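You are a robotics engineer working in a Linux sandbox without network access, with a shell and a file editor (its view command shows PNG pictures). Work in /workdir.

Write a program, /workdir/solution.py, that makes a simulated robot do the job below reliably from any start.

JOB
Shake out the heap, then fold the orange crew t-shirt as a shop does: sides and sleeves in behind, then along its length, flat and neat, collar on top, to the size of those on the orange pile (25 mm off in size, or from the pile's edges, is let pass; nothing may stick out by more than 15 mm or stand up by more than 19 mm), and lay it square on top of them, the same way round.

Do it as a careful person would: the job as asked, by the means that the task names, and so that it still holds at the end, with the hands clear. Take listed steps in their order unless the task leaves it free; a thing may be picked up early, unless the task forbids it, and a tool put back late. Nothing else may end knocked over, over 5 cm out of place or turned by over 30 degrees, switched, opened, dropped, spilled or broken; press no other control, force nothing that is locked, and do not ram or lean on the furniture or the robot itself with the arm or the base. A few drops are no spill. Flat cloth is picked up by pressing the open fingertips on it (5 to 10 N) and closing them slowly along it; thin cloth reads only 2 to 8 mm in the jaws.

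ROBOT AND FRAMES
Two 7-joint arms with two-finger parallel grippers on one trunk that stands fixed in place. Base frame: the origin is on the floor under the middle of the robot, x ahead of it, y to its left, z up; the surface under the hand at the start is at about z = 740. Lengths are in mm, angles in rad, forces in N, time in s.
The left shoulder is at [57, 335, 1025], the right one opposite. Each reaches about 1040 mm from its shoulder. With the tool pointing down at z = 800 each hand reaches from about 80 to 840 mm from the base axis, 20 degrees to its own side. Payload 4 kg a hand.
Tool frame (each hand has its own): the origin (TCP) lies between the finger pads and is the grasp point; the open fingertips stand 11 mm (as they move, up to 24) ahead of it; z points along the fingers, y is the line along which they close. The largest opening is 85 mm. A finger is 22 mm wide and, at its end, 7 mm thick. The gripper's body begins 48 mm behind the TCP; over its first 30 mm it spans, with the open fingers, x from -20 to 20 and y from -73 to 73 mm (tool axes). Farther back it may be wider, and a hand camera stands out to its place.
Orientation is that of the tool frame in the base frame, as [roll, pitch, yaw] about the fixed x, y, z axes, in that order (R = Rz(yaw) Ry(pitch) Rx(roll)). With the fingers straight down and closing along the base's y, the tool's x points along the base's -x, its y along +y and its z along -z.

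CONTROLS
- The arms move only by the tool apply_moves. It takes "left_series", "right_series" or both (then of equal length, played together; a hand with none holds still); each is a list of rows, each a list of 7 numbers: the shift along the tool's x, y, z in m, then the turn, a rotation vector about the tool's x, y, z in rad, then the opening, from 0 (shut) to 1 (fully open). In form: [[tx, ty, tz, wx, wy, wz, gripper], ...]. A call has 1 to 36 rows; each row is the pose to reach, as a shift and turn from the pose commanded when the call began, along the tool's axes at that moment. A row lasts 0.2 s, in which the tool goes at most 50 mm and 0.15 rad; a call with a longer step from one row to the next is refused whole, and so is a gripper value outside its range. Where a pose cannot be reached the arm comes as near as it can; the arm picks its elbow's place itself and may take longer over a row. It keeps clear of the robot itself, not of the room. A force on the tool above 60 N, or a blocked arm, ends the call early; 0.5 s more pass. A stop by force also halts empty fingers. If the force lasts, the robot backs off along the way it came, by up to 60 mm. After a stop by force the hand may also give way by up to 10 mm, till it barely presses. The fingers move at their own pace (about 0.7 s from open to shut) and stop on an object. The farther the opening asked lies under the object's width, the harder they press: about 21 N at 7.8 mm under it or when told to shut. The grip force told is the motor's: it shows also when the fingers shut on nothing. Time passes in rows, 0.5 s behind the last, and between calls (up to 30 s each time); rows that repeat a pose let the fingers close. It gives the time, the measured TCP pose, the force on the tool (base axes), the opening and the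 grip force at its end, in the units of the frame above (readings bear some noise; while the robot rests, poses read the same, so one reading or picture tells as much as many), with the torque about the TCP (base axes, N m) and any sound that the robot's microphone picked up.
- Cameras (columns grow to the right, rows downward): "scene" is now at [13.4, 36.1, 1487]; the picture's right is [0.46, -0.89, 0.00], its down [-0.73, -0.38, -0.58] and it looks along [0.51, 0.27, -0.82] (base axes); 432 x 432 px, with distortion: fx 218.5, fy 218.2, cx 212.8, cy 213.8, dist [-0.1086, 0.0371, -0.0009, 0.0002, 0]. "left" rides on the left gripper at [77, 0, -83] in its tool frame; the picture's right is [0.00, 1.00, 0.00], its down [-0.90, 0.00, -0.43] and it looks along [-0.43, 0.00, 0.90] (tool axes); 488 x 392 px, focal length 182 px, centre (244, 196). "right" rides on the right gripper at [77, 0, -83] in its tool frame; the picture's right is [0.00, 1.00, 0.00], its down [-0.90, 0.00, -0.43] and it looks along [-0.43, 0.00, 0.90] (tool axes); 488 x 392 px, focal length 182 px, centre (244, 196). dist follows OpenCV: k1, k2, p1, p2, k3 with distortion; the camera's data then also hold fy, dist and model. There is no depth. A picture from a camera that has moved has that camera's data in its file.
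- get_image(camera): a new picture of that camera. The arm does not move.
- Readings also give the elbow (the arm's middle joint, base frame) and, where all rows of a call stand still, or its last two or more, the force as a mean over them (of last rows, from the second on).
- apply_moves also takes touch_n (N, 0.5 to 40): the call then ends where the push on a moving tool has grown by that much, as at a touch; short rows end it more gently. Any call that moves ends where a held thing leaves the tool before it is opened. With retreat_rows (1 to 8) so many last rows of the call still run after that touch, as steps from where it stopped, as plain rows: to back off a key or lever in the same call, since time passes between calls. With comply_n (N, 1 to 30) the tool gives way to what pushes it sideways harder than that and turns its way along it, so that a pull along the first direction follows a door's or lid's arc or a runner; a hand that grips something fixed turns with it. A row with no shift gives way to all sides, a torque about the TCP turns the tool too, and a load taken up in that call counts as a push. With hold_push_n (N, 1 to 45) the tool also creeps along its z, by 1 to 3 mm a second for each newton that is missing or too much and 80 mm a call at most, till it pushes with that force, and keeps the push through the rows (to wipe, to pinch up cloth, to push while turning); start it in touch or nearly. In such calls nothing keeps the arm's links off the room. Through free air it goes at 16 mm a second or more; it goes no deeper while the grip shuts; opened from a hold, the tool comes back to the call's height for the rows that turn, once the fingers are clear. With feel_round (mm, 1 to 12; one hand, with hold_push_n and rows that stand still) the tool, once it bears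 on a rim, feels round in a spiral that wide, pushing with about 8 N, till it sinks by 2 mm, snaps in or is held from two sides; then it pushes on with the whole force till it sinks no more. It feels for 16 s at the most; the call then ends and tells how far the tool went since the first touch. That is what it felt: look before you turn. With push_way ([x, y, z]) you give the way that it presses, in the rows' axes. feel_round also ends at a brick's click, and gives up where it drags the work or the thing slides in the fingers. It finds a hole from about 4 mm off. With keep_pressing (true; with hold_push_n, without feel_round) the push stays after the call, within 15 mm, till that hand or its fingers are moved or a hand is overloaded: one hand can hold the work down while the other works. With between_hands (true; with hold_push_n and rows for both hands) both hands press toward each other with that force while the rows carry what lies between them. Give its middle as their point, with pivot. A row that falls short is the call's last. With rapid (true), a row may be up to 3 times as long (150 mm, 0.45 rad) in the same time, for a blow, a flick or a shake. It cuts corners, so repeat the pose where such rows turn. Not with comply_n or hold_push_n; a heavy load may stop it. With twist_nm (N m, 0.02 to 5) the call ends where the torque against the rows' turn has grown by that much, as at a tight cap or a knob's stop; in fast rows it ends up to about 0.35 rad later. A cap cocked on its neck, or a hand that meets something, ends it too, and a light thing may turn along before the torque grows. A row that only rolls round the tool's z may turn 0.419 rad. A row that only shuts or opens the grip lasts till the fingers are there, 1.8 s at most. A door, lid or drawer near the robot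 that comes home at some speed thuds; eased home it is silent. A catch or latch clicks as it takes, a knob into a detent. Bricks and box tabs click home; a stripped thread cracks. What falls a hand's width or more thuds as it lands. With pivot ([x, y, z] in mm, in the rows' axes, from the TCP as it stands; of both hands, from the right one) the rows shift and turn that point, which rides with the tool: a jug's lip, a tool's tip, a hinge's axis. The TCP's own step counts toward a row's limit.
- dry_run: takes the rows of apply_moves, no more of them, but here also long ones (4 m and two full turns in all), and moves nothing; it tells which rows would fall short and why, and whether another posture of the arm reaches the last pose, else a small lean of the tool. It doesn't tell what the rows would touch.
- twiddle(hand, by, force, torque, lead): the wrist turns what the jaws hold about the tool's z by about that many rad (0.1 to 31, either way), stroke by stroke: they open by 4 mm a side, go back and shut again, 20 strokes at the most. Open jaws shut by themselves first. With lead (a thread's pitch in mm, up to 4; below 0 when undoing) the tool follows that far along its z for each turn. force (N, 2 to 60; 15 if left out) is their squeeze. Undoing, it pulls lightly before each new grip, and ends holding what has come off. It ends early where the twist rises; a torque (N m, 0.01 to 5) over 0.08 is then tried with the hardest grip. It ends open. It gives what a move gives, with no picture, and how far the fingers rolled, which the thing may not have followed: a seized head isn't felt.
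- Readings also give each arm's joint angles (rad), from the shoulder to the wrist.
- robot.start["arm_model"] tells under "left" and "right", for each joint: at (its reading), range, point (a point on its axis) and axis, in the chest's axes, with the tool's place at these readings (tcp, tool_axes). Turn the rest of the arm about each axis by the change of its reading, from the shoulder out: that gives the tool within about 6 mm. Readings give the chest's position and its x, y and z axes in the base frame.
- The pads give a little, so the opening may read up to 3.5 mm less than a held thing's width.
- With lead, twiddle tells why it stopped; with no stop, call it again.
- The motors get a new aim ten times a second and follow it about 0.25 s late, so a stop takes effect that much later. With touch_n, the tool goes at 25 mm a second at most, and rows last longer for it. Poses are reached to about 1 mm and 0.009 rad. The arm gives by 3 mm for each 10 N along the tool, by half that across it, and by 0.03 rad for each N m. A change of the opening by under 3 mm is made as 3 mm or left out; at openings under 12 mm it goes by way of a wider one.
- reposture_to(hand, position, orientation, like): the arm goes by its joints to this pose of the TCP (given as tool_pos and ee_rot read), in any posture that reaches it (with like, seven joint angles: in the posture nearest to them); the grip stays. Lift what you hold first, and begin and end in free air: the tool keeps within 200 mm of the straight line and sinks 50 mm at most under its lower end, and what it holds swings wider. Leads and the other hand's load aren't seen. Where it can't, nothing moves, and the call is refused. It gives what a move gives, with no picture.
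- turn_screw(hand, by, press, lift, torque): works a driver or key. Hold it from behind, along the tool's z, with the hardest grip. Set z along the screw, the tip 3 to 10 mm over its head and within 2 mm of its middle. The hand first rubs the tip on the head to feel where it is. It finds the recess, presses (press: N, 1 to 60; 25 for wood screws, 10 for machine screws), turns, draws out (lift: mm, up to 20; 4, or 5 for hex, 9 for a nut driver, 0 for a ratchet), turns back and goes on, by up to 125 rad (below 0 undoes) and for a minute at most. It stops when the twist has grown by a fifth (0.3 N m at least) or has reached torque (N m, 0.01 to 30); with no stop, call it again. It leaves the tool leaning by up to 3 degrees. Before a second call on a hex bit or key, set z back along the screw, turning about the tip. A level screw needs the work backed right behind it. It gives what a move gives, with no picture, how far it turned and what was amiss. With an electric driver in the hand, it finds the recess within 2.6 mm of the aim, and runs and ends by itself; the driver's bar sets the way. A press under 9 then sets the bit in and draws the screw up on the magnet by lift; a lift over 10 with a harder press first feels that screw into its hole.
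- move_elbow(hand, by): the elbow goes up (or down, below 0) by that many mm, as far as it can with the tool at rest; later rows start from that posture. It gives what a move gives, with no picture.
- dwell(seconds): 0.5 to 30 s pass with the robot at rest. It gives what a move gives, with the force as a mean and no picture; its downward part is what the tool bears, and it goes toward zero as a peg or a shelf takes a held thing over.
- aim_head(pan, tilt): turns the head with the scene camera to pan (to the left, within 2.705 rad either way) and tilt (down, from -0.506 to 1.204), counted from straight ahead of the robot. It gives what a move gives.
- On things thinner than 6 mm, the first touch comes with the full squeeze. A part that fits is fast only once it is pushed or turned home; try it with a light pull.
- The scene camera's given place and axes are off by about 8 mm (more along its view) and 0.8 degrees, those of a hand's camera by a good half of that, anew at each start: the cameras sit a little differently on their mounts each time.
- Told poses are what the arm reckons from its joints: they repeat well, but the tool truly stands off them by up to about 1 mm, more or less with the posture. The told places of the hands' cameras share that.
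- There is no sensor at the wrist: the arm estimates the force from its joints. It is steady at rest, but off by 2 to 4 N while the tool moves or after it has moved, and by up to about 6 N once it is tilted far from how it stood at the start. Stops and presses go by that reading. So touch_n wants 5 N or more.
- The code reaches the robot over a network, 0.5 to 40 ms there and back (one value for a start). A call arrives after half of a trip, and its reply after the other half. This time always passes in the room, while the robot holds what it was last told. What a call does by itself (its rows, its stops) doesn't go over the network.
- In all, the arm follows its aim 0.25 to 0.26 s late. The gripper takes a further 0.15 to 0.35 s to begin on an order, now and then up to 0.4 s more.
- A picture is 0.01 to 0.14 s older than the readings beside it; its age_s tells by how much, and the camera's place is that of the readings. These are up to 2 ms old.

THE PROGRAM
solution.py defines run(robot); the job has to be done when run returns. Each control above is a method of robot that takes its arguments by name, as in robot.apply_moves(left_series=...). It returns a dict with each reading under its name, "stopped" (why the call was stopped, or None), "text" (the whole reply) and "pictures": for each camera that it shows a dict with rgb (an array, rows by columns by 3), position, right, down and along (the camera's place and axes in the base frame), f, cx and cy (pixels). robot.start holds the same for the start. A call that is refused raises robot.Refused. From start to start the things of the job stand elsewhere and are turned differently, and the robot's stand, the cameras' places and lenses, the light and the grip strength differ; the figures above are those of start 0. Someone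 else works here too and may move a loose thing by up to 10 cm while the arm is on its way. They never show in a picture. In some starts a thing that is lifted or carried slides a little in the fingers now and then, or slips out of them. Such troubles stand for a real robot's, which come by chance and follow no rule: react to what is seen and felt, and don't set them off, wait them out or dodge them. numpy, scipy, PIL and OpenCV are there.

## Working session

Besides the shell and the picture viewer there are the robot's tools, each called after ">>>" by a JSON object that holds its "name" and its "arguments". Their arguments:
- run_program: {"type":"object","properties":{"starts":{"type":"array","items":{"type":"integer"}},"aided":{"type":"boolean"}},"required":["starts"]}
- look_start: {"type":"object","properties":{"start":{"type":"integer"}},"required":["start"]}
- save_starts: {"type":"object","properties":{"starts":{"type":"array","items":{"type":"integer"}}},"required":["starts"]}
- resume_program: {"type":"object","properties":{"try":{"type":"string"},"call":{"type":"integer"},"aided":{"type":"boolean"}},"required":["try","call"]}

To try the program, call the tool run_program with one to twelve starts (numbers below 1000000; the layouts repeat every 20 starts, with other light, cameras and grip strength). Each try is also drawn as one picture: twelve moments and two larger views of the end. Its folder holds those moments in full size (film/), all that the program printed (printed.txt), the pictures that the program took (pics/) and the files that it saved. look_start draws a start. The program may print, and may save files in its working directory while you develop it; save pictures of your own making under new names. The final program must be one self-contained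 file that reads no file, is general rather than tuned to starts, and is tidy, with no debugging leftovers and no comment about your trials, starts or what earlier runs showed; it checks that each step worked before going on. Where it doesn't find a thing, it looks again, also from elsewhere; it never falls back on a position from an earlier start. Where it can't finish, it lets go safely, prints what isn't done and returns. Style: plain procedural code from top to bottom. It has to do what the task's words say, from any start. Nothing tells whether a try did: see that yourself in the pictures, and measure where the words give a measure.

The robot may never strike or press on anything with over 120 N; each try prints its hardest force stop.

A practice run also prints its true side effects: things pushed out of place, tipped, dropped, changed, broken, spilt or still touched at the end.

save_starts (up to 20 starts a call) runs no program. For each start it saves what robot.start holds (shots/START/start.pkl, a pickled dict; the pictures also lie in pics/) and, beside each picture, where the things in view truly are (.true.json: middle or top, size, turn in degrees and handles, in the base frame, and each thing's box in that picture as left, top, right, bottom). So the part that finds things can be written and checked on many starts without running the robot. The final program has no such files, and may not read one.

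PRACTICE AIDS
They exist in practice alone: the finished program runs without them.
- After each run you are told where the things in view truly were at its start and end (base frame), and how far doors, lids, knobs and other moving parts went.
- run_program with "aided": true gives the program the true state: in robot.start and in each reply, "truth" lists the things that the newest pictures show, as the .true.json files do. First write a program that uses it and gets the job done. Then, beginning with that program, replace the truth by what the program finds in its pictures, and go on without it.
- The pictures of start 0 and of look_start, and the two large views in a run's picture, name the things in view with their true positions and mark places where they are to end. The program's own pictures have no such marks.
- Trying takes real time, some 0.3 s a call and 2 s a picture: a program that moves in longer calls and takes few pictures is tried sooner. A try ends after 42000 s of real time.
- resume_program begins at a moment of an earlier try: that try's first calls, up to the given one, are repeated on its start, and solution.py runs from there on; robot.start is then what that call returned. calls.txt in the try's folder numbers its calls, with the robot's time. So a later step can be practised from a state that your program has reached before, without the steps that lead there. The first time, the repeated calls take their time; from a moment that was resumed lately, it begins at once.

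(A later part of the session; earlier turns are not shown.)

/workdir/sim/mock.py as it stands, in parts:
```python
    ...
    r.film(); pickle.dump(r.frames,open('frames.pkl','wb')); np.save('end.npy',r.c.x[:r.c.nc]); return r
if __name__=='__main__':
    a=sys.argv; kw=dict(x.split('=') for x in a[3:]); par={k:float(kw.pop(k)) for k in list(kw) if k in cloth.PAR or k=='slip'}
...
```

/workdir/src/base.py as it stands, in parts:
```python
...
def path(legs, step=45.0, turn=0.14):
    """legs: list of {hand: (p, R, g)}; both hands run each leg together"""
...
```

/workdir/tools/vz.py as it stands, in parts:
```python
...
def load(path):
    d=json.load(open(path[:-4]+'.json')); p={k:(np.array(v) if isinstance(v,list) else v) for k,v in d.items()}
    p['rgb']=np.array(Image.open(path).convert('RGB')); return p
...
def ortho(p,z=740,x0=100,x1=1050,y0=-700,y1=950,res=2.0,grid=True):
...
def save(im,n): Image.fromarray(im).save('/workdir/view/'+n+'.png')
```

```bash
cd /workdir; ls; ls runs; ls runs/005_start100 runs/005_start100/pics | head -80; cat src/base.py
```

```text
loc.sh
local
pics
pr.sh
runs
shots
sim
solution.py
src
start0
tools
view
002_start1
003_start0
004_start1
004_start10
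004_start12
004_start13
004_start16
004_start17
004_start2
004_start3
004_start5
004_start6
004_start7
004_start9
005_start100
005_start101
005_start102
005_start103
005_start104
005_start105
005_start106
005_start107
005_start108
005_start109
005_start110
005_start111
runs/005_start100:
calls.txt
film
film.png
pics
printed.txt
solution.py

runs/005_start100/pics:
000_left.json
000_left.png
000_right.json
000_right.png
000_scene.json
000_scene.png
003_left.json
003_left.png
004_right.json
004_right.png
010_scene.json
010_scene.png
012_scene.json
012_scene.png
014_right.json
014_right.png
015_scene.json
015_scene.png
022_scene.json
022_scene.png
024_scene.json
024_scene.png
026_left.json
026_left.png
027_scene.json
027_scene.png
034_scene.json
034_scene.png
038_left.json
038_left.png
039_scene.json
039_scene.png
046_scene.json
046_scene.png
048_scene.json
048_scene.png
051_scene.json
051_scene.png
055_left.json
055_left.png
056_right.json
056_right.png
057_scene.json
057_scene.png
import numpy as np
import cv2
from scipy.spatial.transform import Rotation as Rot

HANDS = ("left", "right")
S = {}


def V(*a):
    return np.array(a, float)


def unit(v):
    v = np.asarray(v, float)
    return v / max(np.linalg.norm(v), 1e-9)


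def rotv(axis, a):
    return Rot.from_rotvec(unit(axis) * a).as_matrix()


def down(yaw, lean=0.0, side=0.0):
    """fingers down, tool x at yaw; lean swings the fingers toward tool x, side toward tool y"""
    R = rotv([0, 0, 1], yaw) @ np.diag([1.0, -1.0, -1.0])
    return R @ rotv([0, 1, 0], lean) @ rotv([1, 0, 0], -side)


def axes(z, x):
    z = unit(z)
    x = unit(np.asarray(x, float) - z * np.dot(x, z))
    return np.stack([x, np.cross(z, x), z], 1)


def measured(h):
    r = S["last"]
    return np.array(r[h + "_tool_pos"], float), Rot.from_euler("xyz", r[h + "_ee_rot"]).as_matrix()


def note(r, sync=()):
    S["last"] = r
    for h in HANDS:
        p, R = measured(h)
        c = S[h]
        if h in sync or np.linalg.norm(p - c["p"]) > 8 or Rot.from_matrix(c["R"].T @ R).magnitude() > 0.05:
            c["p"], c["R"] = p, R
    return r


def init(robot):
    S["robot"] = robot
    S["last"] = robot.start
    for h in HANDS:
        p, R = measured(h)
        w = robot.start[h + "_gripper_width"]
        S[h] = {"p": p, "R": R, "g": 0.0 if w < 15 and robot.start[h + "_grasp_force"] > 5 else min(1.0, w / 85.0)}


def rows_of(h, poses):
    c = S[h]
    return [[*map(float, c["R"].T @ (p - c["p"]) / 1000), *map(float, Rot.from_matrix(c["R"].T @ R).as_rotvec()), float(g)]
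            for p, R, g in poses]


def play(series, **kw):
    n = len(next(iter(series.values())))
    for i in range(0, n, 36):
        args = {h + "_series": rows_of(h, s[i:i + 36]) for h, s in series.items()}
        r = S["robot"].apply_moves(**args, **kw)
        for h, s in series.items():
            S[h]["p"], S[h]["R"], S[h]["g"] = s[i:i + 36][-1]
        note(r, sync=series if (r["stopped"] or "hold_push_n" in kw) else ())
        if r["stopped"]:
            print("stopped:", r["stopped"])
            break
    return r


def W(p=None, R=None, g=None):
    return (p, R, g)


def path(legs, step=45.0, turn=0.14):
    """legs: list of {hand: (p, R, g)}; both hands run each leg together"""
    hands = sorted({h for leg in legs for h in leg if h in HANDS})
    cur = {h: (S[h]["p"], S[h]["R"], S[h]["g"]) for h in hands}
    out = {h: [] for h in hands}
    for leg in legs:
        to, n = {}, leg.get("n", 1)
        for h in hands:
            p, R, g = (cur[h][i] if v is None else v for i, v in enumerate(leg.get(h, (None,) * 3)))
            p = np.asarray(p, float)
            w = Rot.from_matrix(cur[h][1].T @ R).as_rotvec()
            to[h] = (p, R, g, w)
            n = max(n, int(np.ceil(np.linalg.norm(p - cur[h][0]) / leg.get("step", step))), int(np.ceil(np.linalg.norm(w) / turn)))
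        for h in hands:
            p, R, g, w = to[h]
            p0, R0, g0 = cur[h]
            for k in range(1, n + 1):
                t = k / n
                out[h].append((p0 + t * (p - p0), R0 @ Rot.from_rotvec(w * t).as_matrix(), g0 + t * (g - g0)))
            cur[h] = (p, R, g)
    return out


def go(*legs, step=45.0, turn=0.14, **kw):
    return play(path(legs, step, turn), **kw)


def snap(cam):
    r = S["robot"].get_image(camera=cam)
    S["truth"] = r.get("truth")
    return r["pictures"][cam]


def show(tag=""):
    r = S["last"]
    print(tag, "t=%.1f" % r["clock"], *["| %s %s F%s w%.1f q%s" % (h[0], r[h + "_tool_pos"], r[h + "_wrist_force"], r[h + "_gripper_width"], np.round(r[h + "_joint angles"], 2).tolist()) for h in HANDS])


def truth():
    t = S.get("truth") or []
    t = t["things"] if isinstance(t, dict) else t
    for th in t:
        if "own_corners" in th:
            print("   truth", {k: th[k] for k in th if k not in ("name", "box", "corners")})
```

```bash
cd /workdir; cat src/common.py; cat src/exp.py
```

```text
TABLE = 740.0
SHOULDER = {"left": V(57, 335, 1025), "right": V(57, -335, 1025)}
SIGN = {"left": 1.0, "right": -1.0}
OTHER = {"left": "right", "right": "left"}
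RES = 3.0
X0, Y0 = 120.0, -600.0
GX, GY = np.meshgrid(X0 + RES * np.arange(310), Y0 + RES * np.arange(500), indexing="ij")


def wrap(a):
    return (a + np.pi) % (2 * np.pi) - np.pi


def ang(v):
    return float(np.arctan2(v[1], v[0]))


def dirv(a):
    return V(np.cos(a), np.sin(a))


def P3(p, z):
    return V(p[0], p[1], z)


def azimuth(h, p):
    return ang(np.asarray(p[:2]) - SHOULDER[h][:2])


def reach(h, p, yaw=None, least=0.0, span=700.0):
    """the orientation with the least lean that keeps the wrist within the arm's span"""
    yaw = azimuth(h, p) if yaw is None else yaw
    leans = np.arange(least, 2.2, 0.03)
    d = [np.linalg.norm(np.asarray(p) - 310 * down(yaw, a)[:, 2] - SHOULDER[h]) for a in leans]
    ok = [a for a, e in zip(leans, d) if e < span]
    return down(yaw, ok[0] if ok else leans[int(np.argmin(d))])


def at(h, p, yaw=None, least=0.0, g=None):
    return W(p, reach(h, p, yaw, least), g)


def facing(h, p, a):
    """of the two yaws a and a + pi, the one that points away from the shoulder"""
    az = azimuth(h, p)
    return az + wrap(2 * (a - az)) / 2


def project(pic, P):
    d = np.asarray(P, float) - pic["position"]
    z = d @ pic["along"]
    zz = np.maximum(z, 1.0)
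    x, y = d @ pic["right"] / zz, d @ pic["down"] / zz
    r2 = x * x + y * y
    bad = (z < 20) | (r2 > 3.5)
    if pic.get("dist") is not None:
        k1, k2, p1, p2, k3 = pic["dist"]
        g = 1 + k1 * r2 + k2 * r2 ** 2 + k3 * r2 ** 3
        x, y = x * g + 2 * p1 * x * y + p2 * (r2 + 2 * x * x), y * g + p1 * (r2 + 2 * y * y) + 2 * p2 * x * y
    u, v = pic["cx"] + pic["f"] * x, pic["cy"] + pic.get("fy", pic["f"]) * y
    return np.where(bad, -9, u).astype(np.float32), np.where(bad, -9, v).astype(np.float32)


def orangeness(rgb):
    c = cv2.GaussianBlur(rgb.astype(np.float32), (0, 0), 0.6)
    return (c[..., 0] - c[..., 2]) / (c.sum(-1) + 20)


def sample(pic, P):
    return cv2.remap(orangeness(pic["rgb"]), *project(pic, P), cv2.INTER_LINEAR)


def tidy(mask):
    m = cv2.morphologyEx(mask.astype(np.uint8), cv2.MORPH_OPEN, np.ones((2, 2), np.uint8), anchor=(0, 0)) & mask
    cs, _ = cv2.findContours(m.astype(np.uint8), cv2.RETR_EXTERNAL, cv2.CHAIN_APPROX_NONE)
    return sorted(cs, key=lambda c: -cv2.contourArea(c))


def outlines(pic, z=TABLE + 4, skip=True):
    m = sample(pic, np.stack([GX, GY, np.full_like(GX, z)], -1)) > 0.19
    m &= (GY > -490) & (GX > 200) & (GY < 850)
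    if skip:
        for zz in (TABLE, TABLE + 42):
            c = pic["position"]
            q = c[:2] + (S["pile"] - c[:2]) * (c[2] - z) / (c[2] - zz)
            k = np.zeros(m.shape, np.uint8)
            pts = np.round(((q - [X0, Y0]) / RES)[:, ::-1]).astype(np.int32)
            cv2.fillPoly(k, [pts], 1)
            cv2.polylines(k, [pts], True, 1, 14)
            m &= k == 0
    return [c[:, 0, ::-1] * RES + [X0, Y0] for c in tidy(m) if cv2.contourArea(c) * RES ** 2 > 2500]


def hanging(pic, x):
    """outline (y, z) of the cloth that hangs in the plane at x"""
    Y, Z = np.meshgrid(np.arange(-600, 900, 4.0), np.arange(760, 1850, 4.0), indexing="ij")
    P = np.stack([np.full_like(Y, x), Y, Z], -1)
    cs = [c[:, 0, ::-1] * 4.0 + [-600, 760] for c in tidy(sample(pic, P) > 0.19)[:3] if cv2.contourArea(c) > 300]
    return max(cs, key=lambda c: c[:, 1].max())


def tip_ahead(w):
    return 11 + 55 * (np.sqrt(1 - (0.652 - (85 - w) / 114) ** 2) - 0.758)


def low_pose(h, p, yaw, w, gap):
    """the pose with the fingertips gap above the table at p"""
    R = reach(h, P3(p, TABLE + 20), yaw, span=715)
    lean = np.arccos(-R[2, 2])
    return P3(p, TABLE + gap + 11 * np.sin(lean)) - R[:, 2] * tip_ahead(w), R


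def pinch(spots, w=60.0, how="push"):
    """spots: {hand: (xy, yaw)}"""
    up = {h: low_pose(h, p, a, w, 70) for h, (p, a) in spots.items()}
    lo = {h: low_pose(h, p, a, w, 7 if how == "push" else 1.5) for h, (p, a) in spots.items()}
    go({h: W(*up[h], w / 85) for h in spots}, {}, {h: W(*lo[h]) for h in spots}, {}, step=90, turn=0.3, rapid=True)
    show("  low")
    if how == "push":
        h0 = list(spots)[0]
        go({**{h: W() for h in spots}, "n": 3}, {**{h: W(g=0.0) for h in spots}, "n": S.get("close_n", 3)}, hold_push_n=7.0)
    else:
        go({**{h: W(S[h]["p"] + [0, 0, 0.02], g=0.35) for h in spots}}, {h: W(S[h]["p"] + [0, 0, tip_ahead(5) - tip_ahead(w) - 2], g=0.0) for h in spots}, {"n": 2})
    show("  pinched")


def shake(hands, d, n=2):
    base = {h: S[h]["p"].copy() for h in hands}
    legs = []
    for _ in range(n):
        legs += [{h: W(base[h] + d) for h in hands}, {h: W(base[h]) for h in hands}]
    go(*legs, step=149, rapid=True)

FAST = dict(step=90, turn=0.3, rapid=True)


def look(cams, tag):
    pics = {c: snap(c) for c in cams}
    show(tag)
    truth()
    return pics


def view_pose(h, p, z):
    yaw = azimuth(h, p)
    R = down(yaw, 0.45)
    q = P3(p, z) - R @ V(77, 0, -83)
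    return W(q, reach(h, q, yaw, 0.45))


def tip_of(c, d, inset):
    s = c @ d
    near = c[s > s.max() - 2 * inset]
    n = V(-d[1], d[0])
    t = c[np.argmax(s)]
    near = near[np.abs((near - t) @ n) < 50]
    u = unit(t - near.mean(0)) + d
    return t - unit(u) * inset


def regrasp(h, first):
    o = OTHER[h]
    spot = V(540, 150) if h == "left" else V(540, 220)
    d = V(0, 1) if h == "left" else unit(V(0.5, -1))
    top = P3(spot, 1700)
    if first:
        go({h: at(h, P3(spot, 1200), least=0.4)}, {h: at(h, top), o: at(o, V(450, -300, 1100))}, **FAST)
    else:
        side = V(520, spot[1] + SIGN[o] * 290, 1120)
        go({h: W(S[h]["p"] + [0, 0, 90])}, {h: at(h, P3(spot, 1120), least=0.3), o: at(o, side, least=0.3)}, {o: W(g=1.0)},
           {h: at(h, P3(spot, 1300), least=0.7), "n": 3}, {h: at(h, top), o: at(o, side + [-60, SIGN[o] * 150, 50], least=0.2)}, **FAST)
    shake([h], V(0, 0, -110), 3)
    look(["scene"], "swing")
    go({h: W(), "n": 2})
    c = hanging(look(["scene"], "hang " + h)["scene"], spot[0])
    L = top[2] - c[:, 1].min()
    print("  length", L, c[np.argmin(c[:, 1])])
    touch = min(top[2], TABLE + L + 20)
    end = P3(spot + d * 260, touch - 230)
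    go({h: at(h, P3(spot, touch), least=0.6)}, {h: at(h, end, least=0.6), o: view_pose(o, spot - d * 120, 1100), "step": 60}, **FAST)
    pic = look([o, "scene"], "laid")[o]
    t = tip_of(outlines(pic)[0], -d, 22)
    print("  tip", t)
    pinch({o: (t, facing(o, t, ang(d)))}, how=S["how"])
    return L


def stretch(L, z, y0, x=560.0):
    return {h: at(h, V(x, y0 + SIGN[h] * L / 2, z), -SIGN[h] * 0.2 + 0.3 * azimuth(h, V(x, y0 + SIGN[h] * L / 2)), 0.5 if x > 450 else 0.0) for h in HANDS}


def true_shirt():
    return [t for t in S["truth"] if "own_corners" in t][0]


def run(robot):
    import os, re
    k = int(re.findall(r"\d+", os.getcwd())[-1])
    init(robot)
    S["how"] = "push" if k % 3 else "pos"
    go({"left": W([450, 450, 1150], down(np.pi / 2)), "right": W([450, -100, 1150], down(np.pi / 2))},
       {"left": W([480, 400, 1200], down(0, 0.45)), "right": W([480, -200, 1200], down(0, 0.45))}, **FAST)
    note(robot.aim_head(pan=0.25, tilt=0.45))
    pics = look(["left", "right"], "start")
    c = min(outlines(pics["right"], TABLE + 39, False)[:2], key=lambda c: c[:, 1].mean())
    S["pile"] = cv2.boxPoints(cv2.minAreaRect(c.astype(np.float32))).astype(float)
    heap = outlines(pics["left"], TABLE + 50)[0].mean(0) + [(k % 4 - 1.5) * 20, (k % 5 - 2) * 15]
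    print("pile", S["pile"].round().tolist(), "heap", heap)
    if k >= 106:
        return by_truth(k)
    go({"left": W(P3(heap, 930), down(0), 0.7)}, {"left": W(P3(heap, 795))}, {}, {"left": W(g=0.0)}, **FAST)
    show("heap")
    regrasp("left", True)
    L = regrasp("right", False)
    new = "left"
    if k % 2:
        L = regrasp("left", False)
        new = "right"
    span = L - 70
    go({new: W(S[new]["p"] + [0, 0, 100])}, stretch(span * 0.7, 1300, 150), stretch(span, 1450, 150), **FAST)
    shake(HANDS, V(0, 0, -110), 2)
    c = hanging(look(["scene"], "diagonal")["scene"], 560)
    apex = c[np.argmin(c[:, 1])]
    h = "left" if apex[0] > 150 else "right"
    o = OTHER[h]
    depth = 1450 - apex[1]
    print("  apex", apex, "hem hand", h)
    y0 = 230 if h == "left" else 380
    s2 = span * (0.97 if h == "left" else 0.85)
    go(stretch(s2, TABLE + depth + 20, y0, 350), {**stretch(s2, TABLE + 130, y0, 350 + min(depth - 80, 400)), "step": 60}, {h: W(g=1.0)}, {}, {}, **FAST)
    go({h: W(S[h]["p"] + [0, 0, 150])}, {h: view_pose(h, V(420, 300), 1200)}, **FAST)
    pic = look([h, "scene"], "diagonal laid")[h]
    t = tip_of(outlines(pic)[0], V(-1, 0), 22)
    print("  tip", t)
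    pinch({h: (t, facing(h, t, 0.0))}, how=S["how"])
    go({h: W(S[h]["p"] + [0, 0, 100])}, stretch(500, 1250, 230), stretch(600, 1480, 230), **FAST)
    shake(HANDS, V(0, 0, -110), 2)
    look(["scene"], "sleeves slack")
    go(stretch(900, 1480, 230), step=10, touch_n=6.0)
    look(["scene"], "sleeves taut")
    span = np.linalg.norm(S["left"]["p"] - S["right"]["p"]) - 30
    go(stretch(span, 1480, 230), **FAST)
    shake(HANDS, V(0, 0, -110), 2)
    c = hanging(look(["scene"], "sleeves")["scene"], 560)
    depth = 1480 - c[:, 1].min()
    go(stretch(span, TABLE + depth + 20, 330, 300), {**stretch(span, TABLE + 90, 330, 830), "step": 60}, {h: W(g=1.0) for h in HANDS}, {}, {}, **FAST)
    go({h: W(S[h]["p"] + [-50, 0, 150]) for h in HANDS}, {"left": view_pose("left", V(560, 420), 1350), "right": view_pose("right", V(480, 0), 1250)}, **FAST)
    look(["left", "right", "scene"], "laid from sleeves")
    hem_lay(k) if k % 2 == 0 else None


def corners():
    return np.array(true_shirt()["own_corners"], float)


def overview(tag):
    go({h: W(S[h]["p"] + [0, 0, 120]) for h in HANDS}, {"left": view_pose("left", V(600, 520), 1330), "right": view_pose("right", V(560, 0), 1250)}, **FAST)
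    look(["left", "right", "scene"], tag)


def hem_lay(k, held=False):
    if not held:
        C = corners()[:2, :2]
        cen = np.array(true_shirt()["centre"][:2])
        C = C[np.argsort(-C[:, 1])]
        if np.linalg.norm(C[0] - C[1]) < 220 or C[:, 0].min() < 255:
            return
        T = [c + unit(cen - c) * 22 for c in C]
        pinch({h: (t, facing(h, t, 0.0)) for h, t in zip(HANDS, T)}, how=S["how"])
    if held != "air":
        go({h: W(S[h]["p"] + [0, 0, 90]) for h in HANDS}, stretch(350, 1250, 200), **FAST)
    go(stretch(380, 1540, 200), **FAST)
    go(stretch(620, 1540, 200), step=10, touch_n=6.0)
    look(["scene"], "hem taut")
    span = np.linalg.norm(S["left"]["p"] - S["right"]["p"]) - 15
    go(stretch(span, 1540, 200), **FAST)
    shake(HANDS, V(0, 0, -110), 3)
    go({"left": W(), "n": 2})
    look(["scene"], "hem hold")
    L = 1540 - true_shirt()["neck"][2]

    go(stretch(span, TABLE + L - 10, 310, 790), {**stretch(span, TABLE + L * 0.5, 330, 560), "step": 70}, {**stretch(span, TABLE + 45, 350, 285), "step": 70}, {}, **FAST)
    go({h: W(g=0.6) for h in HANDS})
    overview("laid from hem")


def fold_with(k, P, mid, n, along):
    d = {h: (P[h] - mid) @ n - 143 for h in P}
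    print("fold", P, d)
    if min(d.values()) < 20:
        return False
    yaw = {h: facing(h, P[h], ang(n) + (np.pi / 2 if along else 0)) for h in P}
    pinch({h: (P[h], yaw[h]) for h in P}, w=50.0, how=S["how"])
    look(list(P), "fold grip")
    legs = []
    for t in np.linspace(0, np.pi, 9)[1:]:
        leg = {}
        for h in P:
            p, R = low_pose(h, P[h] + n * d[h] * (np.cos(t) - 1), yaw[h], 5, 0)
            leg[h] = W(p + [0, 0, 0.85 * d[h] * np.sin(t) + 12], R)
        legs.append(leg)
    go(*legs, {}, **FAST)
    look(["scene"], "fold down")
    go({h: W(g=0.45) for h in P})
    return True


def side_fold(k):
    C = corners()[:, :2]
    neck = np.array(true_shirt()["neck"][:2])
    mid = C[:2].mean(0)
    u = unit(neck - mid)
    if u[0] < 0.8 or np.linalg.norm(C[0] - C[1]) < 380 or np.linalg.norm(neck - mid) < 500:
        return
    for n in (V(u[1], -u[0]), V(-u[1], u[0])):
        C = corners()[:, :2]
        hem = max(C[:2], key=lambda c: c @ n) - n * 15 + u * 22
        tip = max(C[2:], key=lambda c: c @ n) - n * 20 - u * 22
        hem[0] = max(hem[0], 268)
        if n[1] < 0:
            fold_with(k, {"right": hem, "left": tip}, mid, n, k % 2)
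        else:
            tip[1] = min(tip[1], 760)
            fold_with(k, {"left": tip}, mid, n, k % 2)
            go({"left": W(S["left"]["p"] + [0, 0, 120])}, {"left": at("left", P3(hem, 900))}, **FAST)
            fold_with(k, {"left": hem}, mid, n, k % 2)
        overview("folded")


def by_truth(k):
    C = corners()[:, :2]
    cen = np.array(true_shirt()["centre"][:2])
    t = C[0] + unit(cen - C[0]) * 8
    pinch({"left": (t, facing("left", t, ang(cen - C[0])))}, w=50.0, how=S["how"])
    spot = V(540, 200)
    go({"left": at("left", P3(spot, 1200), least=0.4)}, {"left": at("left", P3(spot, 1720)), "right": W([450, -250, 1150], down(1.1, 1.45))}, **FAST)
    shake(["left"], V(0, 0, -110), 3)
    go({"left": W(), "n": 2})
    look(["scene", "right"], "hang hem")
    j = int(np.argmin(corners()[:2, 2]))
    B = corners()[j]
    off = B[:2] - np.array(true_shirt()["centre"][:2])
    if k >= 108:
        off = B[:2] - spot
        need = wrap(np.radians(-125) - ang(off))
        turn = np.clip(need, -1.15, 1.15)
        top = V(500, 200, 1690)
        az = azimuth("left", top)
        go({"left": W(top, down(az + turn, 1.92))}, {"n": 5}, turn=0.14)
        look(["scene", "right"], "hang turned")
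        B = corners()[j]
        a = np.clip(wrap(ang(top[:2] - B[:2]) - 1.0) + 1.0, 0.35, 1.75)
        print("need", need, "approach", a, "wanted", ang(top[:2] - B[:2]))
        R = down(a, np.pi / 2 - 0.15)
        B = B + [0, 0, 8]
        go({"right": W(B - 150 * R[:, 2], R, 0.7)}, {}, **FAST)
        look(["right"], "before corner")
        B = corners()[j] + [0, 0, 8]
        go({"right": W(B + 3 * R[:, 2])}, {}, {"right": W(g=0.0)})
        look(["right", "scene"], "corner")
        go({"right": W(S["right"]["p"] + [0, -100, 120]), "left": W(S["left"]["p"] + [0, 120, -100])}, stretch(380, 1500, 200), **FAST)
        hem_lay(k, "air")
        return side_fold(k)
    low = corners()[:, 2].min()
    ways = [(V(520, 20), V(520, 600)), (V(300, 220), V(850, 200)), (V(850, 180), V(330, 220))]
    a, b = min(ways, key=lambda w: unit(w[1] - w[0]) @ unit(off))
    touch = min(1700, 1720 - low + TABLE + 10)
    print("offset", off, "way", a, b)
    go({"left": at("left", P3(a, touch)), "right": at("right", V(350, -300, 1100), least=0.3)},
       {"left": at("left", P3((a + b) / 2, max(touch - 330, 1000)), least=0.6), "step": 60}, {"left": at("left", P3(b, max(touch - 660, 930)), least=0.6), "step": 60},
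       {"right": view_pose("right", V(500, 100), 1150)}, **FAST)
    look(["right", "scene"], "laid fan")
    B = corners()[j][:2]
    t = B + unit(np.array(true_shirt()["centre"][:2]) - B) * 10
    if np.linalg.norm(S["left"]["p"][:2] - t) < 200 or t[1] > S["left"]["p"][1] + 100:
        print("close hands")
        return
    pinch({"right": (t, facing("right", t, ang(b - a)))}, w=50.0, how=S["how"])
    hem_lay(k, True)
    side_fold(k)
```

View /workdir/runs/005_start108/film.png

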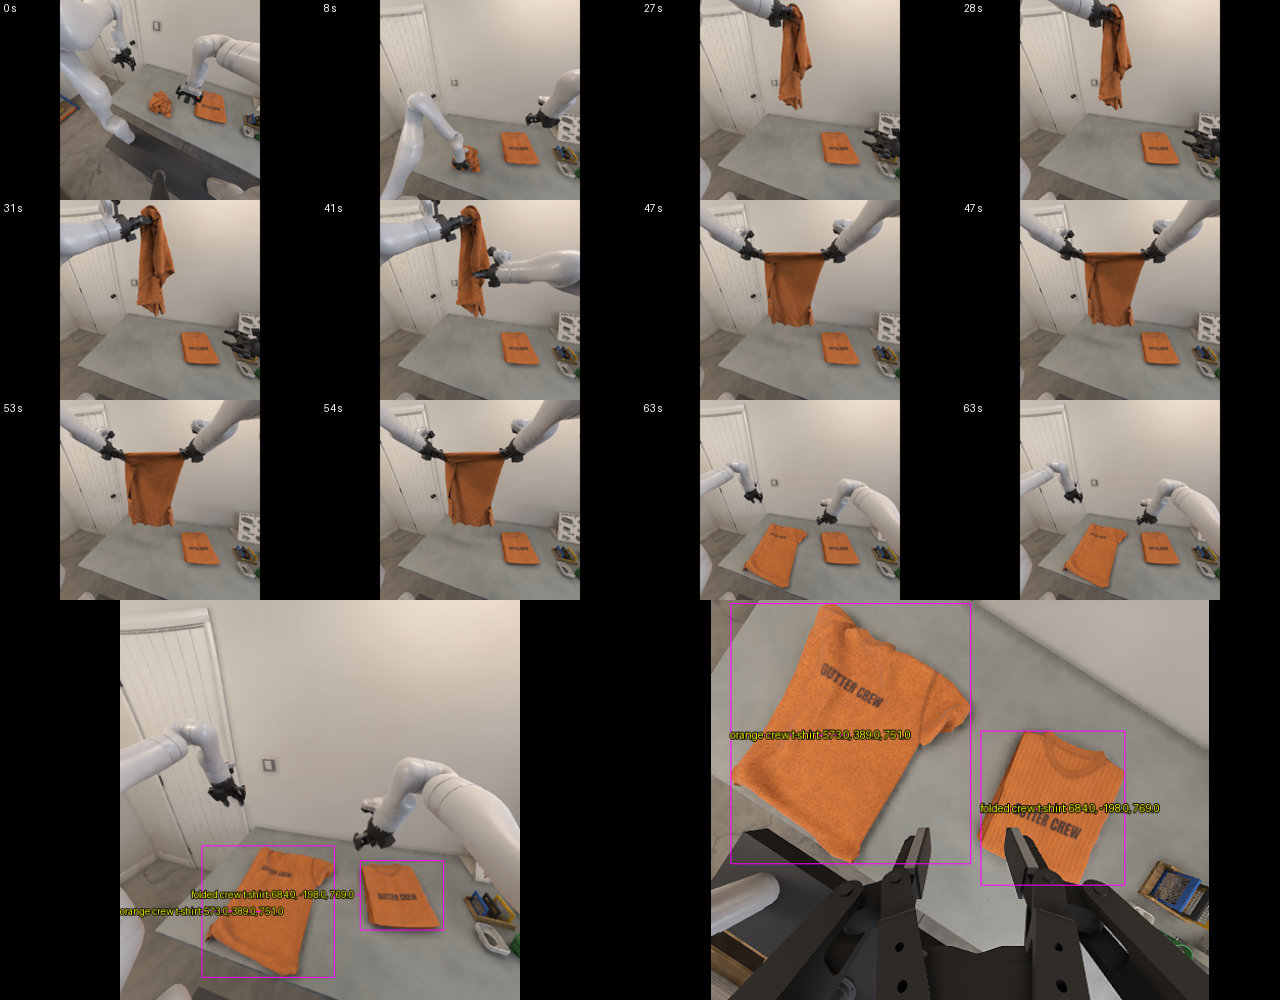

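```bash
cd /workdir; cat pr.sh; ./pr.sh runs/005_start108; cat runs/005_start108/calls.txt | cut -c1-160; ls runs/005_start108/pics/*.png runs/005_start108/film
```

```text
grep -v "truth {" $1/printed.txt | sed 's/ q\[[^]]*\]//g; s/ F\[0.0, 0.0, 0.0\]//g; s/\.[0-9]\+\([],]\)/\1/g' | cut -c1-${2:-150}
start t=4.8 | l [479, 399, 1200] F[1, -0, -1] w85.2 | r [480, -199, 1200] F[0, -0, 1] w85.2
pile [[481, -100], [529, -369], [868, -309], [820, -40]] heap [420.38356164 257]
  low t=7.7 | l [360, 244, 763] F[0, -0, 4] w51.5 | r [480, -199, 1200] F[-1, -2, 0] w85.2
  pinched t=9.8 | l [361, 246, 766] F[-0, -0, 8] w8.0 | r [480, -199, 1200] F[-0, -1, 0] w85.2
hang hem t=27.7 | l [540, 200, 1719] F[2, 1, -3] w7.2 | r [449, -249, 1149] F[-0, 0, -0] w85.2
hang turned t=30.5 | l [500, 200, 1689] F[0, 0, -2] w6.8 | r [449, -249, 1149] F[-0, -0, -0] w85.2
need -0.3421622135628444 approach 0.9827937232473292 wanted 0.982793723247329
before corner t=33.2 | l [500, 199, 1689] F[0, 2, -2] w6.8 | r [380, 18, 1482] F[-0, 0, -2] w60.0
corner t=41.1 | l [500, 199, 1689] F[0, 2, -0] w6.8 | r [462, 140, 1461] F[-0, -0, -1] w4.0
stopped: stopped in row 3 (right hand): the force on the tool changed by as much as was asked; the commanded pose now lies on the row's line, as far a
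hem taut t=46.8 | l [559, 396, 1540] F[2, -5, -2] w6.8 | r [559, 2, 1537] F[-2, 4, -0] w3.5
hem hold t=53.7 | l [560, 392, 1539] F[1, -3, -2] w6.5 | r [561, 8, 1541] F[-1, 0, -0] w3.5
laid from hem t=62.6 | l [569, 509, 1219] F[3, 0, -0] w51.2 | r [533, -18, 1143] F[-1, -1, -0] w50.8
1 3.5 s apply_moves
2 4.8 s aim_head
3 4.9 s get_image
4 4.9 s get_image
5 7.7 s apply_moves
6 9.8 s apply_moves
7 13.7 s apply_moves
8 26.8 s apply_moves
9 27.7 s apply_moves
10 27.8 s get_image
11 27.8 s get_image
12 30.5 s apply_moves
13 30.6 s get_image
14 30.6 s get_image
15 33.2 s apply_moves
16 33.2 s get_image
17 41.1 s apply_moves
18 41.2 s get_image
19 41.2 s get_image
20 44.4 s apply_moves
21 45.1 s apply_moves
22 46.8 s apply_moves
23 46.8 s get_image
24 47.6 s apply_moves
25 52.8 s apply_moves
26 53.7 s apply_moves
27 53.7 s get_image
28 58.0 s apply_moves
29 59.7 s apply_moves
30 62.6 s apply_moves
31 62.6 s get_image
32 62.7 s get_image
33 62.7 s get_image
runs/005_start108/pics/000_left.png
runs/005_start108/pics/000_right.png
runs/005_start108/pics/000_scene.png
runs/005_start108/pics/003_left.png
runs/005_start108/pics/004_right.png
runs/005_start108/pics/013_scene.png
runs/005_start108/pics/014_right.png
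runs/005_start108/pics/016_scene.png
runs/005_start108/pics/017_right.png
runs/005_start108/pics/019_right.png
runs/005_start108/pics/022_right.png
runs/005_start108/pics/023_scene.png
runs/005_start108/pics/028_scene.png
runs/005_start108/pics/033_scene.png
runs/005_start108/pics/038_left.png
runs/005_start108/pics/039_right.png
runs/005_start108/pics/040_scene.png

runs/005_start108/film:
00_0s.png
01_8s.png
02_27s.png
03_28s.png
04_31s.png
05_41s.png
06_47s.png
07_47s.png
08_53s.png
09_54s.png
10_63s.png
11_63s.png
```

```bash
cd /workdir; cat tools/vz.py; grep "truth {" runs/005_start108/printed.txt | cut -c1-600; grep "truth {" runs/005_start100/printed.txt | tail -3 | cut -c1-600
```

```text
import numpy as np, cv2, pickle, json, glob, os
from PIL import Image
def load(path):
    d=json.load(open(path[:-4]+'.json')); p={k:(np.array(v) if isinstance(v,list) else v) for k,v in d.items()}
    p['rgb']=np.array(Image.open(path).convert('RGB')); return p
def project(p,P):
    d=np.asarray(P,float)-p['position']
    z=d@p['along']; zz=np.where(z>1,z,np.nan); x=d@p['right']/zz; y=d@p['down']/zz
    if p.get('dist') is not None:
        k1,k2,p1,p2,k3=p['dist']; r2=x*x+y*y; g=1+k1*r2+k2*r2*r2+k3*r2**3
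        x,y=x*g+2*p1*x*y+p2*(r2+2*x*x), y*g+p1*(r2+2*y*y)+2*p2*x*y
    return np.stack([p['cx']+p['f']*x,p['cy']+p.get('fy',p['f'])*y],-1)
def ortho(p,z=740,x0=100,x1=1050,y0=-700,y1=950,res=2.0,grid=True):
    xs=np.arange(x1,x0,-res); ys=np.arange(y1,y0,-res)
    X,Y=np.meshgrid(xs,ys,indexing='ij')
    uv=np.nan_to_num(project(p,np.stack([X,Y,np.full_like(X,z)],-1)),nan=-9).astype(np.float32)
    im=cv2.remap(p['rgb'],uv[...,0],uv[...,1],cv2.INTER_CUBIC)
    if grid:
        for x in range(int(np.ceil(x0/100))*100,int(x1),100):
            r=min(int((x1-x)/res),im.shape[0]-1); im[r,::4]=(0,0,255); cv2.putText(im,str(x),(2,r-2),0,.35,(255,255,0),1)
        for y in range(int(np.ceil(y0/100))*100,int(y1),100):
            c=min(int((y1-y)/res),im.shape[1]-1); im[::4,c]=(0,0,255); cv2.putText(im,str(y),(c+2,10),0,.35,(255,255,0),1)
    return im
def save(im,n): Image.fromarray(im).save('/workdir/view/'+n+'.png')
   truth {'centre': [447.0, 253.0, 784.0], 'top_z': 884.0, 'own_corners': [[353.0, 245.0, 743.0], [457.0, 271.0, 742.0], [366.0, 128.0, 752.0], [378.0, 312.0, 741.0]], 'lies_open': 0.12, 'neck': [556.0, 221.0, 744.0]}
   truth {'centre': [583.0, 195.0, 1460.0], 'top_z': 1765.0, 'own_corners': [[565.0, 194.0, 1707.0], [521.0, 131.0, 1476.0], [645.0, 152.0, 1173.0], [561.0, 156.0, 1298.0]], 'lies_open': 0.07, 'neck': [579.0, 246.0, 1223.0]}
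   truth {'centre': [540.0, 182.0, 1438.0], 'top_z': 1739.0, 'own_corners': [[524.0, 184.0, 1684.0], [462.0, 143.0, 1453.0], [592.0, 123.0, 1151.0], [513.0, 152.0, 1275.0]], 'lies_open': 0.07, 'neck': [557.0, 232.0, 1200.0]}
   truth {'centre': [538.0, 182.0, 1437.0], 'top_z': 1738.0, 'own_corners': [[524.0, 184.0, 1684.0], [460.0, 139.0, 1454.0], [583.0, 120.0, 1151.0], [506.0, 151.0, 1275.0]], 'lies_open': 0.07, 'neck': [552.0, 230.0, 1200.0]}
   truth {'centre': [536.0, 184.0, 1437.0], 'top_z': 1738.0, 'own_corners': [[524.0, 184.0, 1684.0], [474.0, 159.0, 1455.0], [580.0, 120.0, 1151.0], [503.0, 153.0, 1275.0]], 'lies_open': 0.07, 'neck': [550.0, 232.0, 1200.0]}
   truth {'centre': [598.0, 271.0, 1291.0], 'top_z': 1568.0, 'own_corners': [[578.0, 395.0, 1517.0], [578.0, 11.0, 1527.0], [590.0, 52.0, 1046.0], [547.0, 397.0, 1094.0]], 'lies_open': 0.09, 'neck': [596.0, 351.0, 1015.0]}
   truth {'centre': [599.0, 268.0, 1289.0], 'top_z': 1567.0, 'own_corners': [[578.0, 390.0, 1516.0], [581.0, 17.0, 1531.0], [588.0, 50.0, 1045.0], [545.0, 392.0, 1092.0]], 'lies_open': 0.09, 'neck': [598.0, 346.0, 1012.0]}
   truth {'centre': [573.0, 389.0, 751.0], 'top_z': 794.0, 'own_corners': [[264.0, 536.0, 742.0], [276.0, 166.0, 742.0], [761.0, 131.0, 741.0], [720.0, 532.0, 741.0]], 'lies_open': 0.63, 'neck': [749.0, 428.0, 742.0]}
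   truth {'centre': [583.0, 233.0, 1333.0], 'top_z': 1502.0, 'own_corners': [[577.0, 531.0, 1323.0], [573.0, 446.0, 1059.0], [607.0, 13.0, 1099.0], [567.0, 164.0, 1307.0]], 'lies_open': 0.12, 'neck': [574.0, -3.0, 1458.0]}
   truth {'centre': [594.0, 225.0, 1333.0], 'top_z': 1505.0, 'own_corners': [[562.0, 516.0, 1318.0], [592.0, 432.0, 1047.0], [629.0, -8.0, 1117.0], [573.0, 154.0, 1310.0]], 'lies_open': 0.12, 'neck': [592.0, 2.0, 1476.0]}
   truth {'centre': [750.0, 339.0, 748.0], 'top_z': 803.0, 'own_corners': [[716.0, 584.0, 764.0], [545.0, 568.0, 747.0], [569.0, 90.0, 741.0], [732.0, 259.0, 749.0]], 'lies_open': 0.64, 'neck': [919.0, 87.0, 754.0]}
```

```bash
cd /workdir; cat > /tmp/a.py <<'E'
import sys; sys.path.insert(0,'tools')
from vz import *
a=ortho(load('runs/005_start108/pics/038_left.png'),743,x0=200,x1=950,y0=-50,y1=750,res=1.25)
b=ortho(load('runs/005_start108/pics/039_right.png'),743,x0=200,x1=950,y0=-400,y1=650,res=1.25)
save(np.hstack([a,b]),'a')
E
python3 /tmp/a.py
```

```text
(no output)
```

View /workdir/view/a.png

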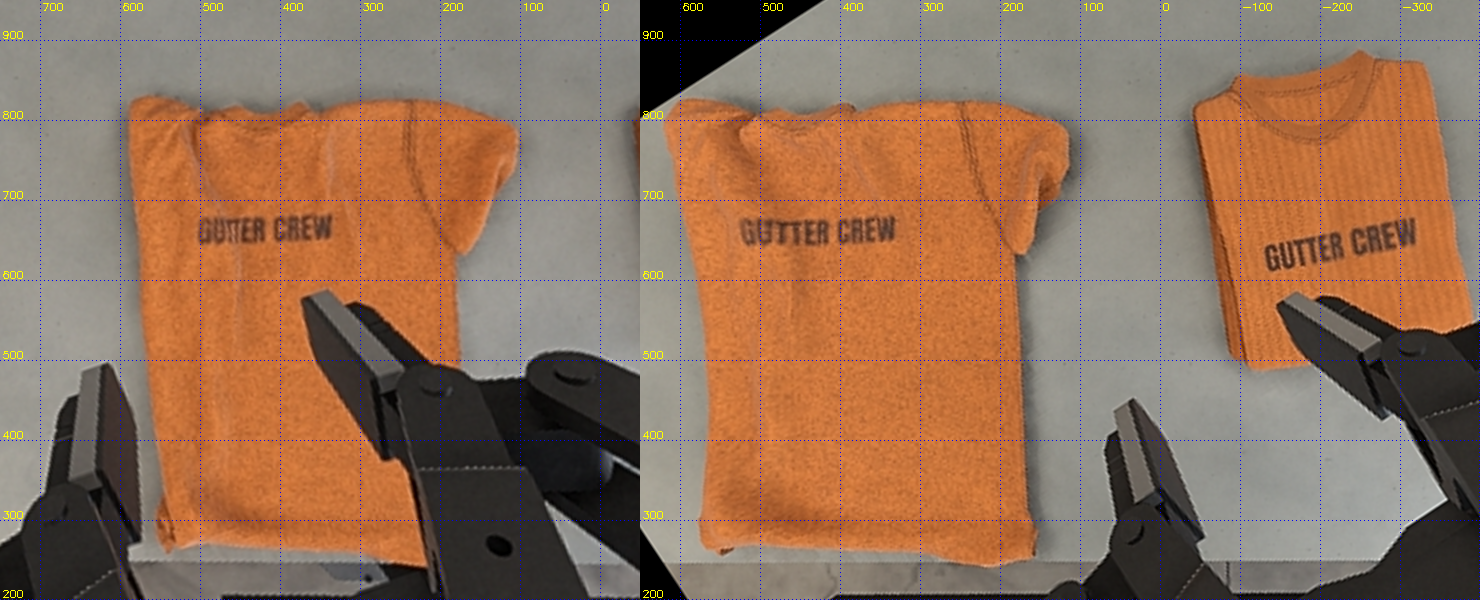

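```bash
cd /workdir; cat > tools/sheet.py <<'E'
import sys,glob,cv2,numpy as np
from PIL import Image
def sheet(files,cols,name,scale=1.0):
    ims=[]
    for f in files:
        im=np.array(Image.open(f).convert('RGB'))
        t=np.zeros((432,488,3),np.uint8); t[:im.shape[0],:im.shape[1]]=im[:432,:488]
        cv2.putText(t,f.split('/')[-3][-3:]+' '+f.split('/')[-1][:-4],(4,425),0,.5,(255,255,0),1)
        ims.append(cv2.resize(t,None,fx=scale,fy=scale,interpolation=cv2.INTER_AREA))
    while len(ims)%cols: ims.append(ims[0]*0)
    Image.fromarray(np.vstack([np.hstack(ims[i:i+cols]) for i in range(0,len(ims),cols)])).save('/workdir/view/'+name+'.png')
if __name__=='__main__':
    sheet(sys.argv[4:],int(sys.argv[1]),sys.argv[2],float(sys.argv[3]))
E
python3 tools/sheet.py 4 a 0.85 $(ls runs/005_start100/pics/*.png | tail -16)
```

```text
(no output)
```

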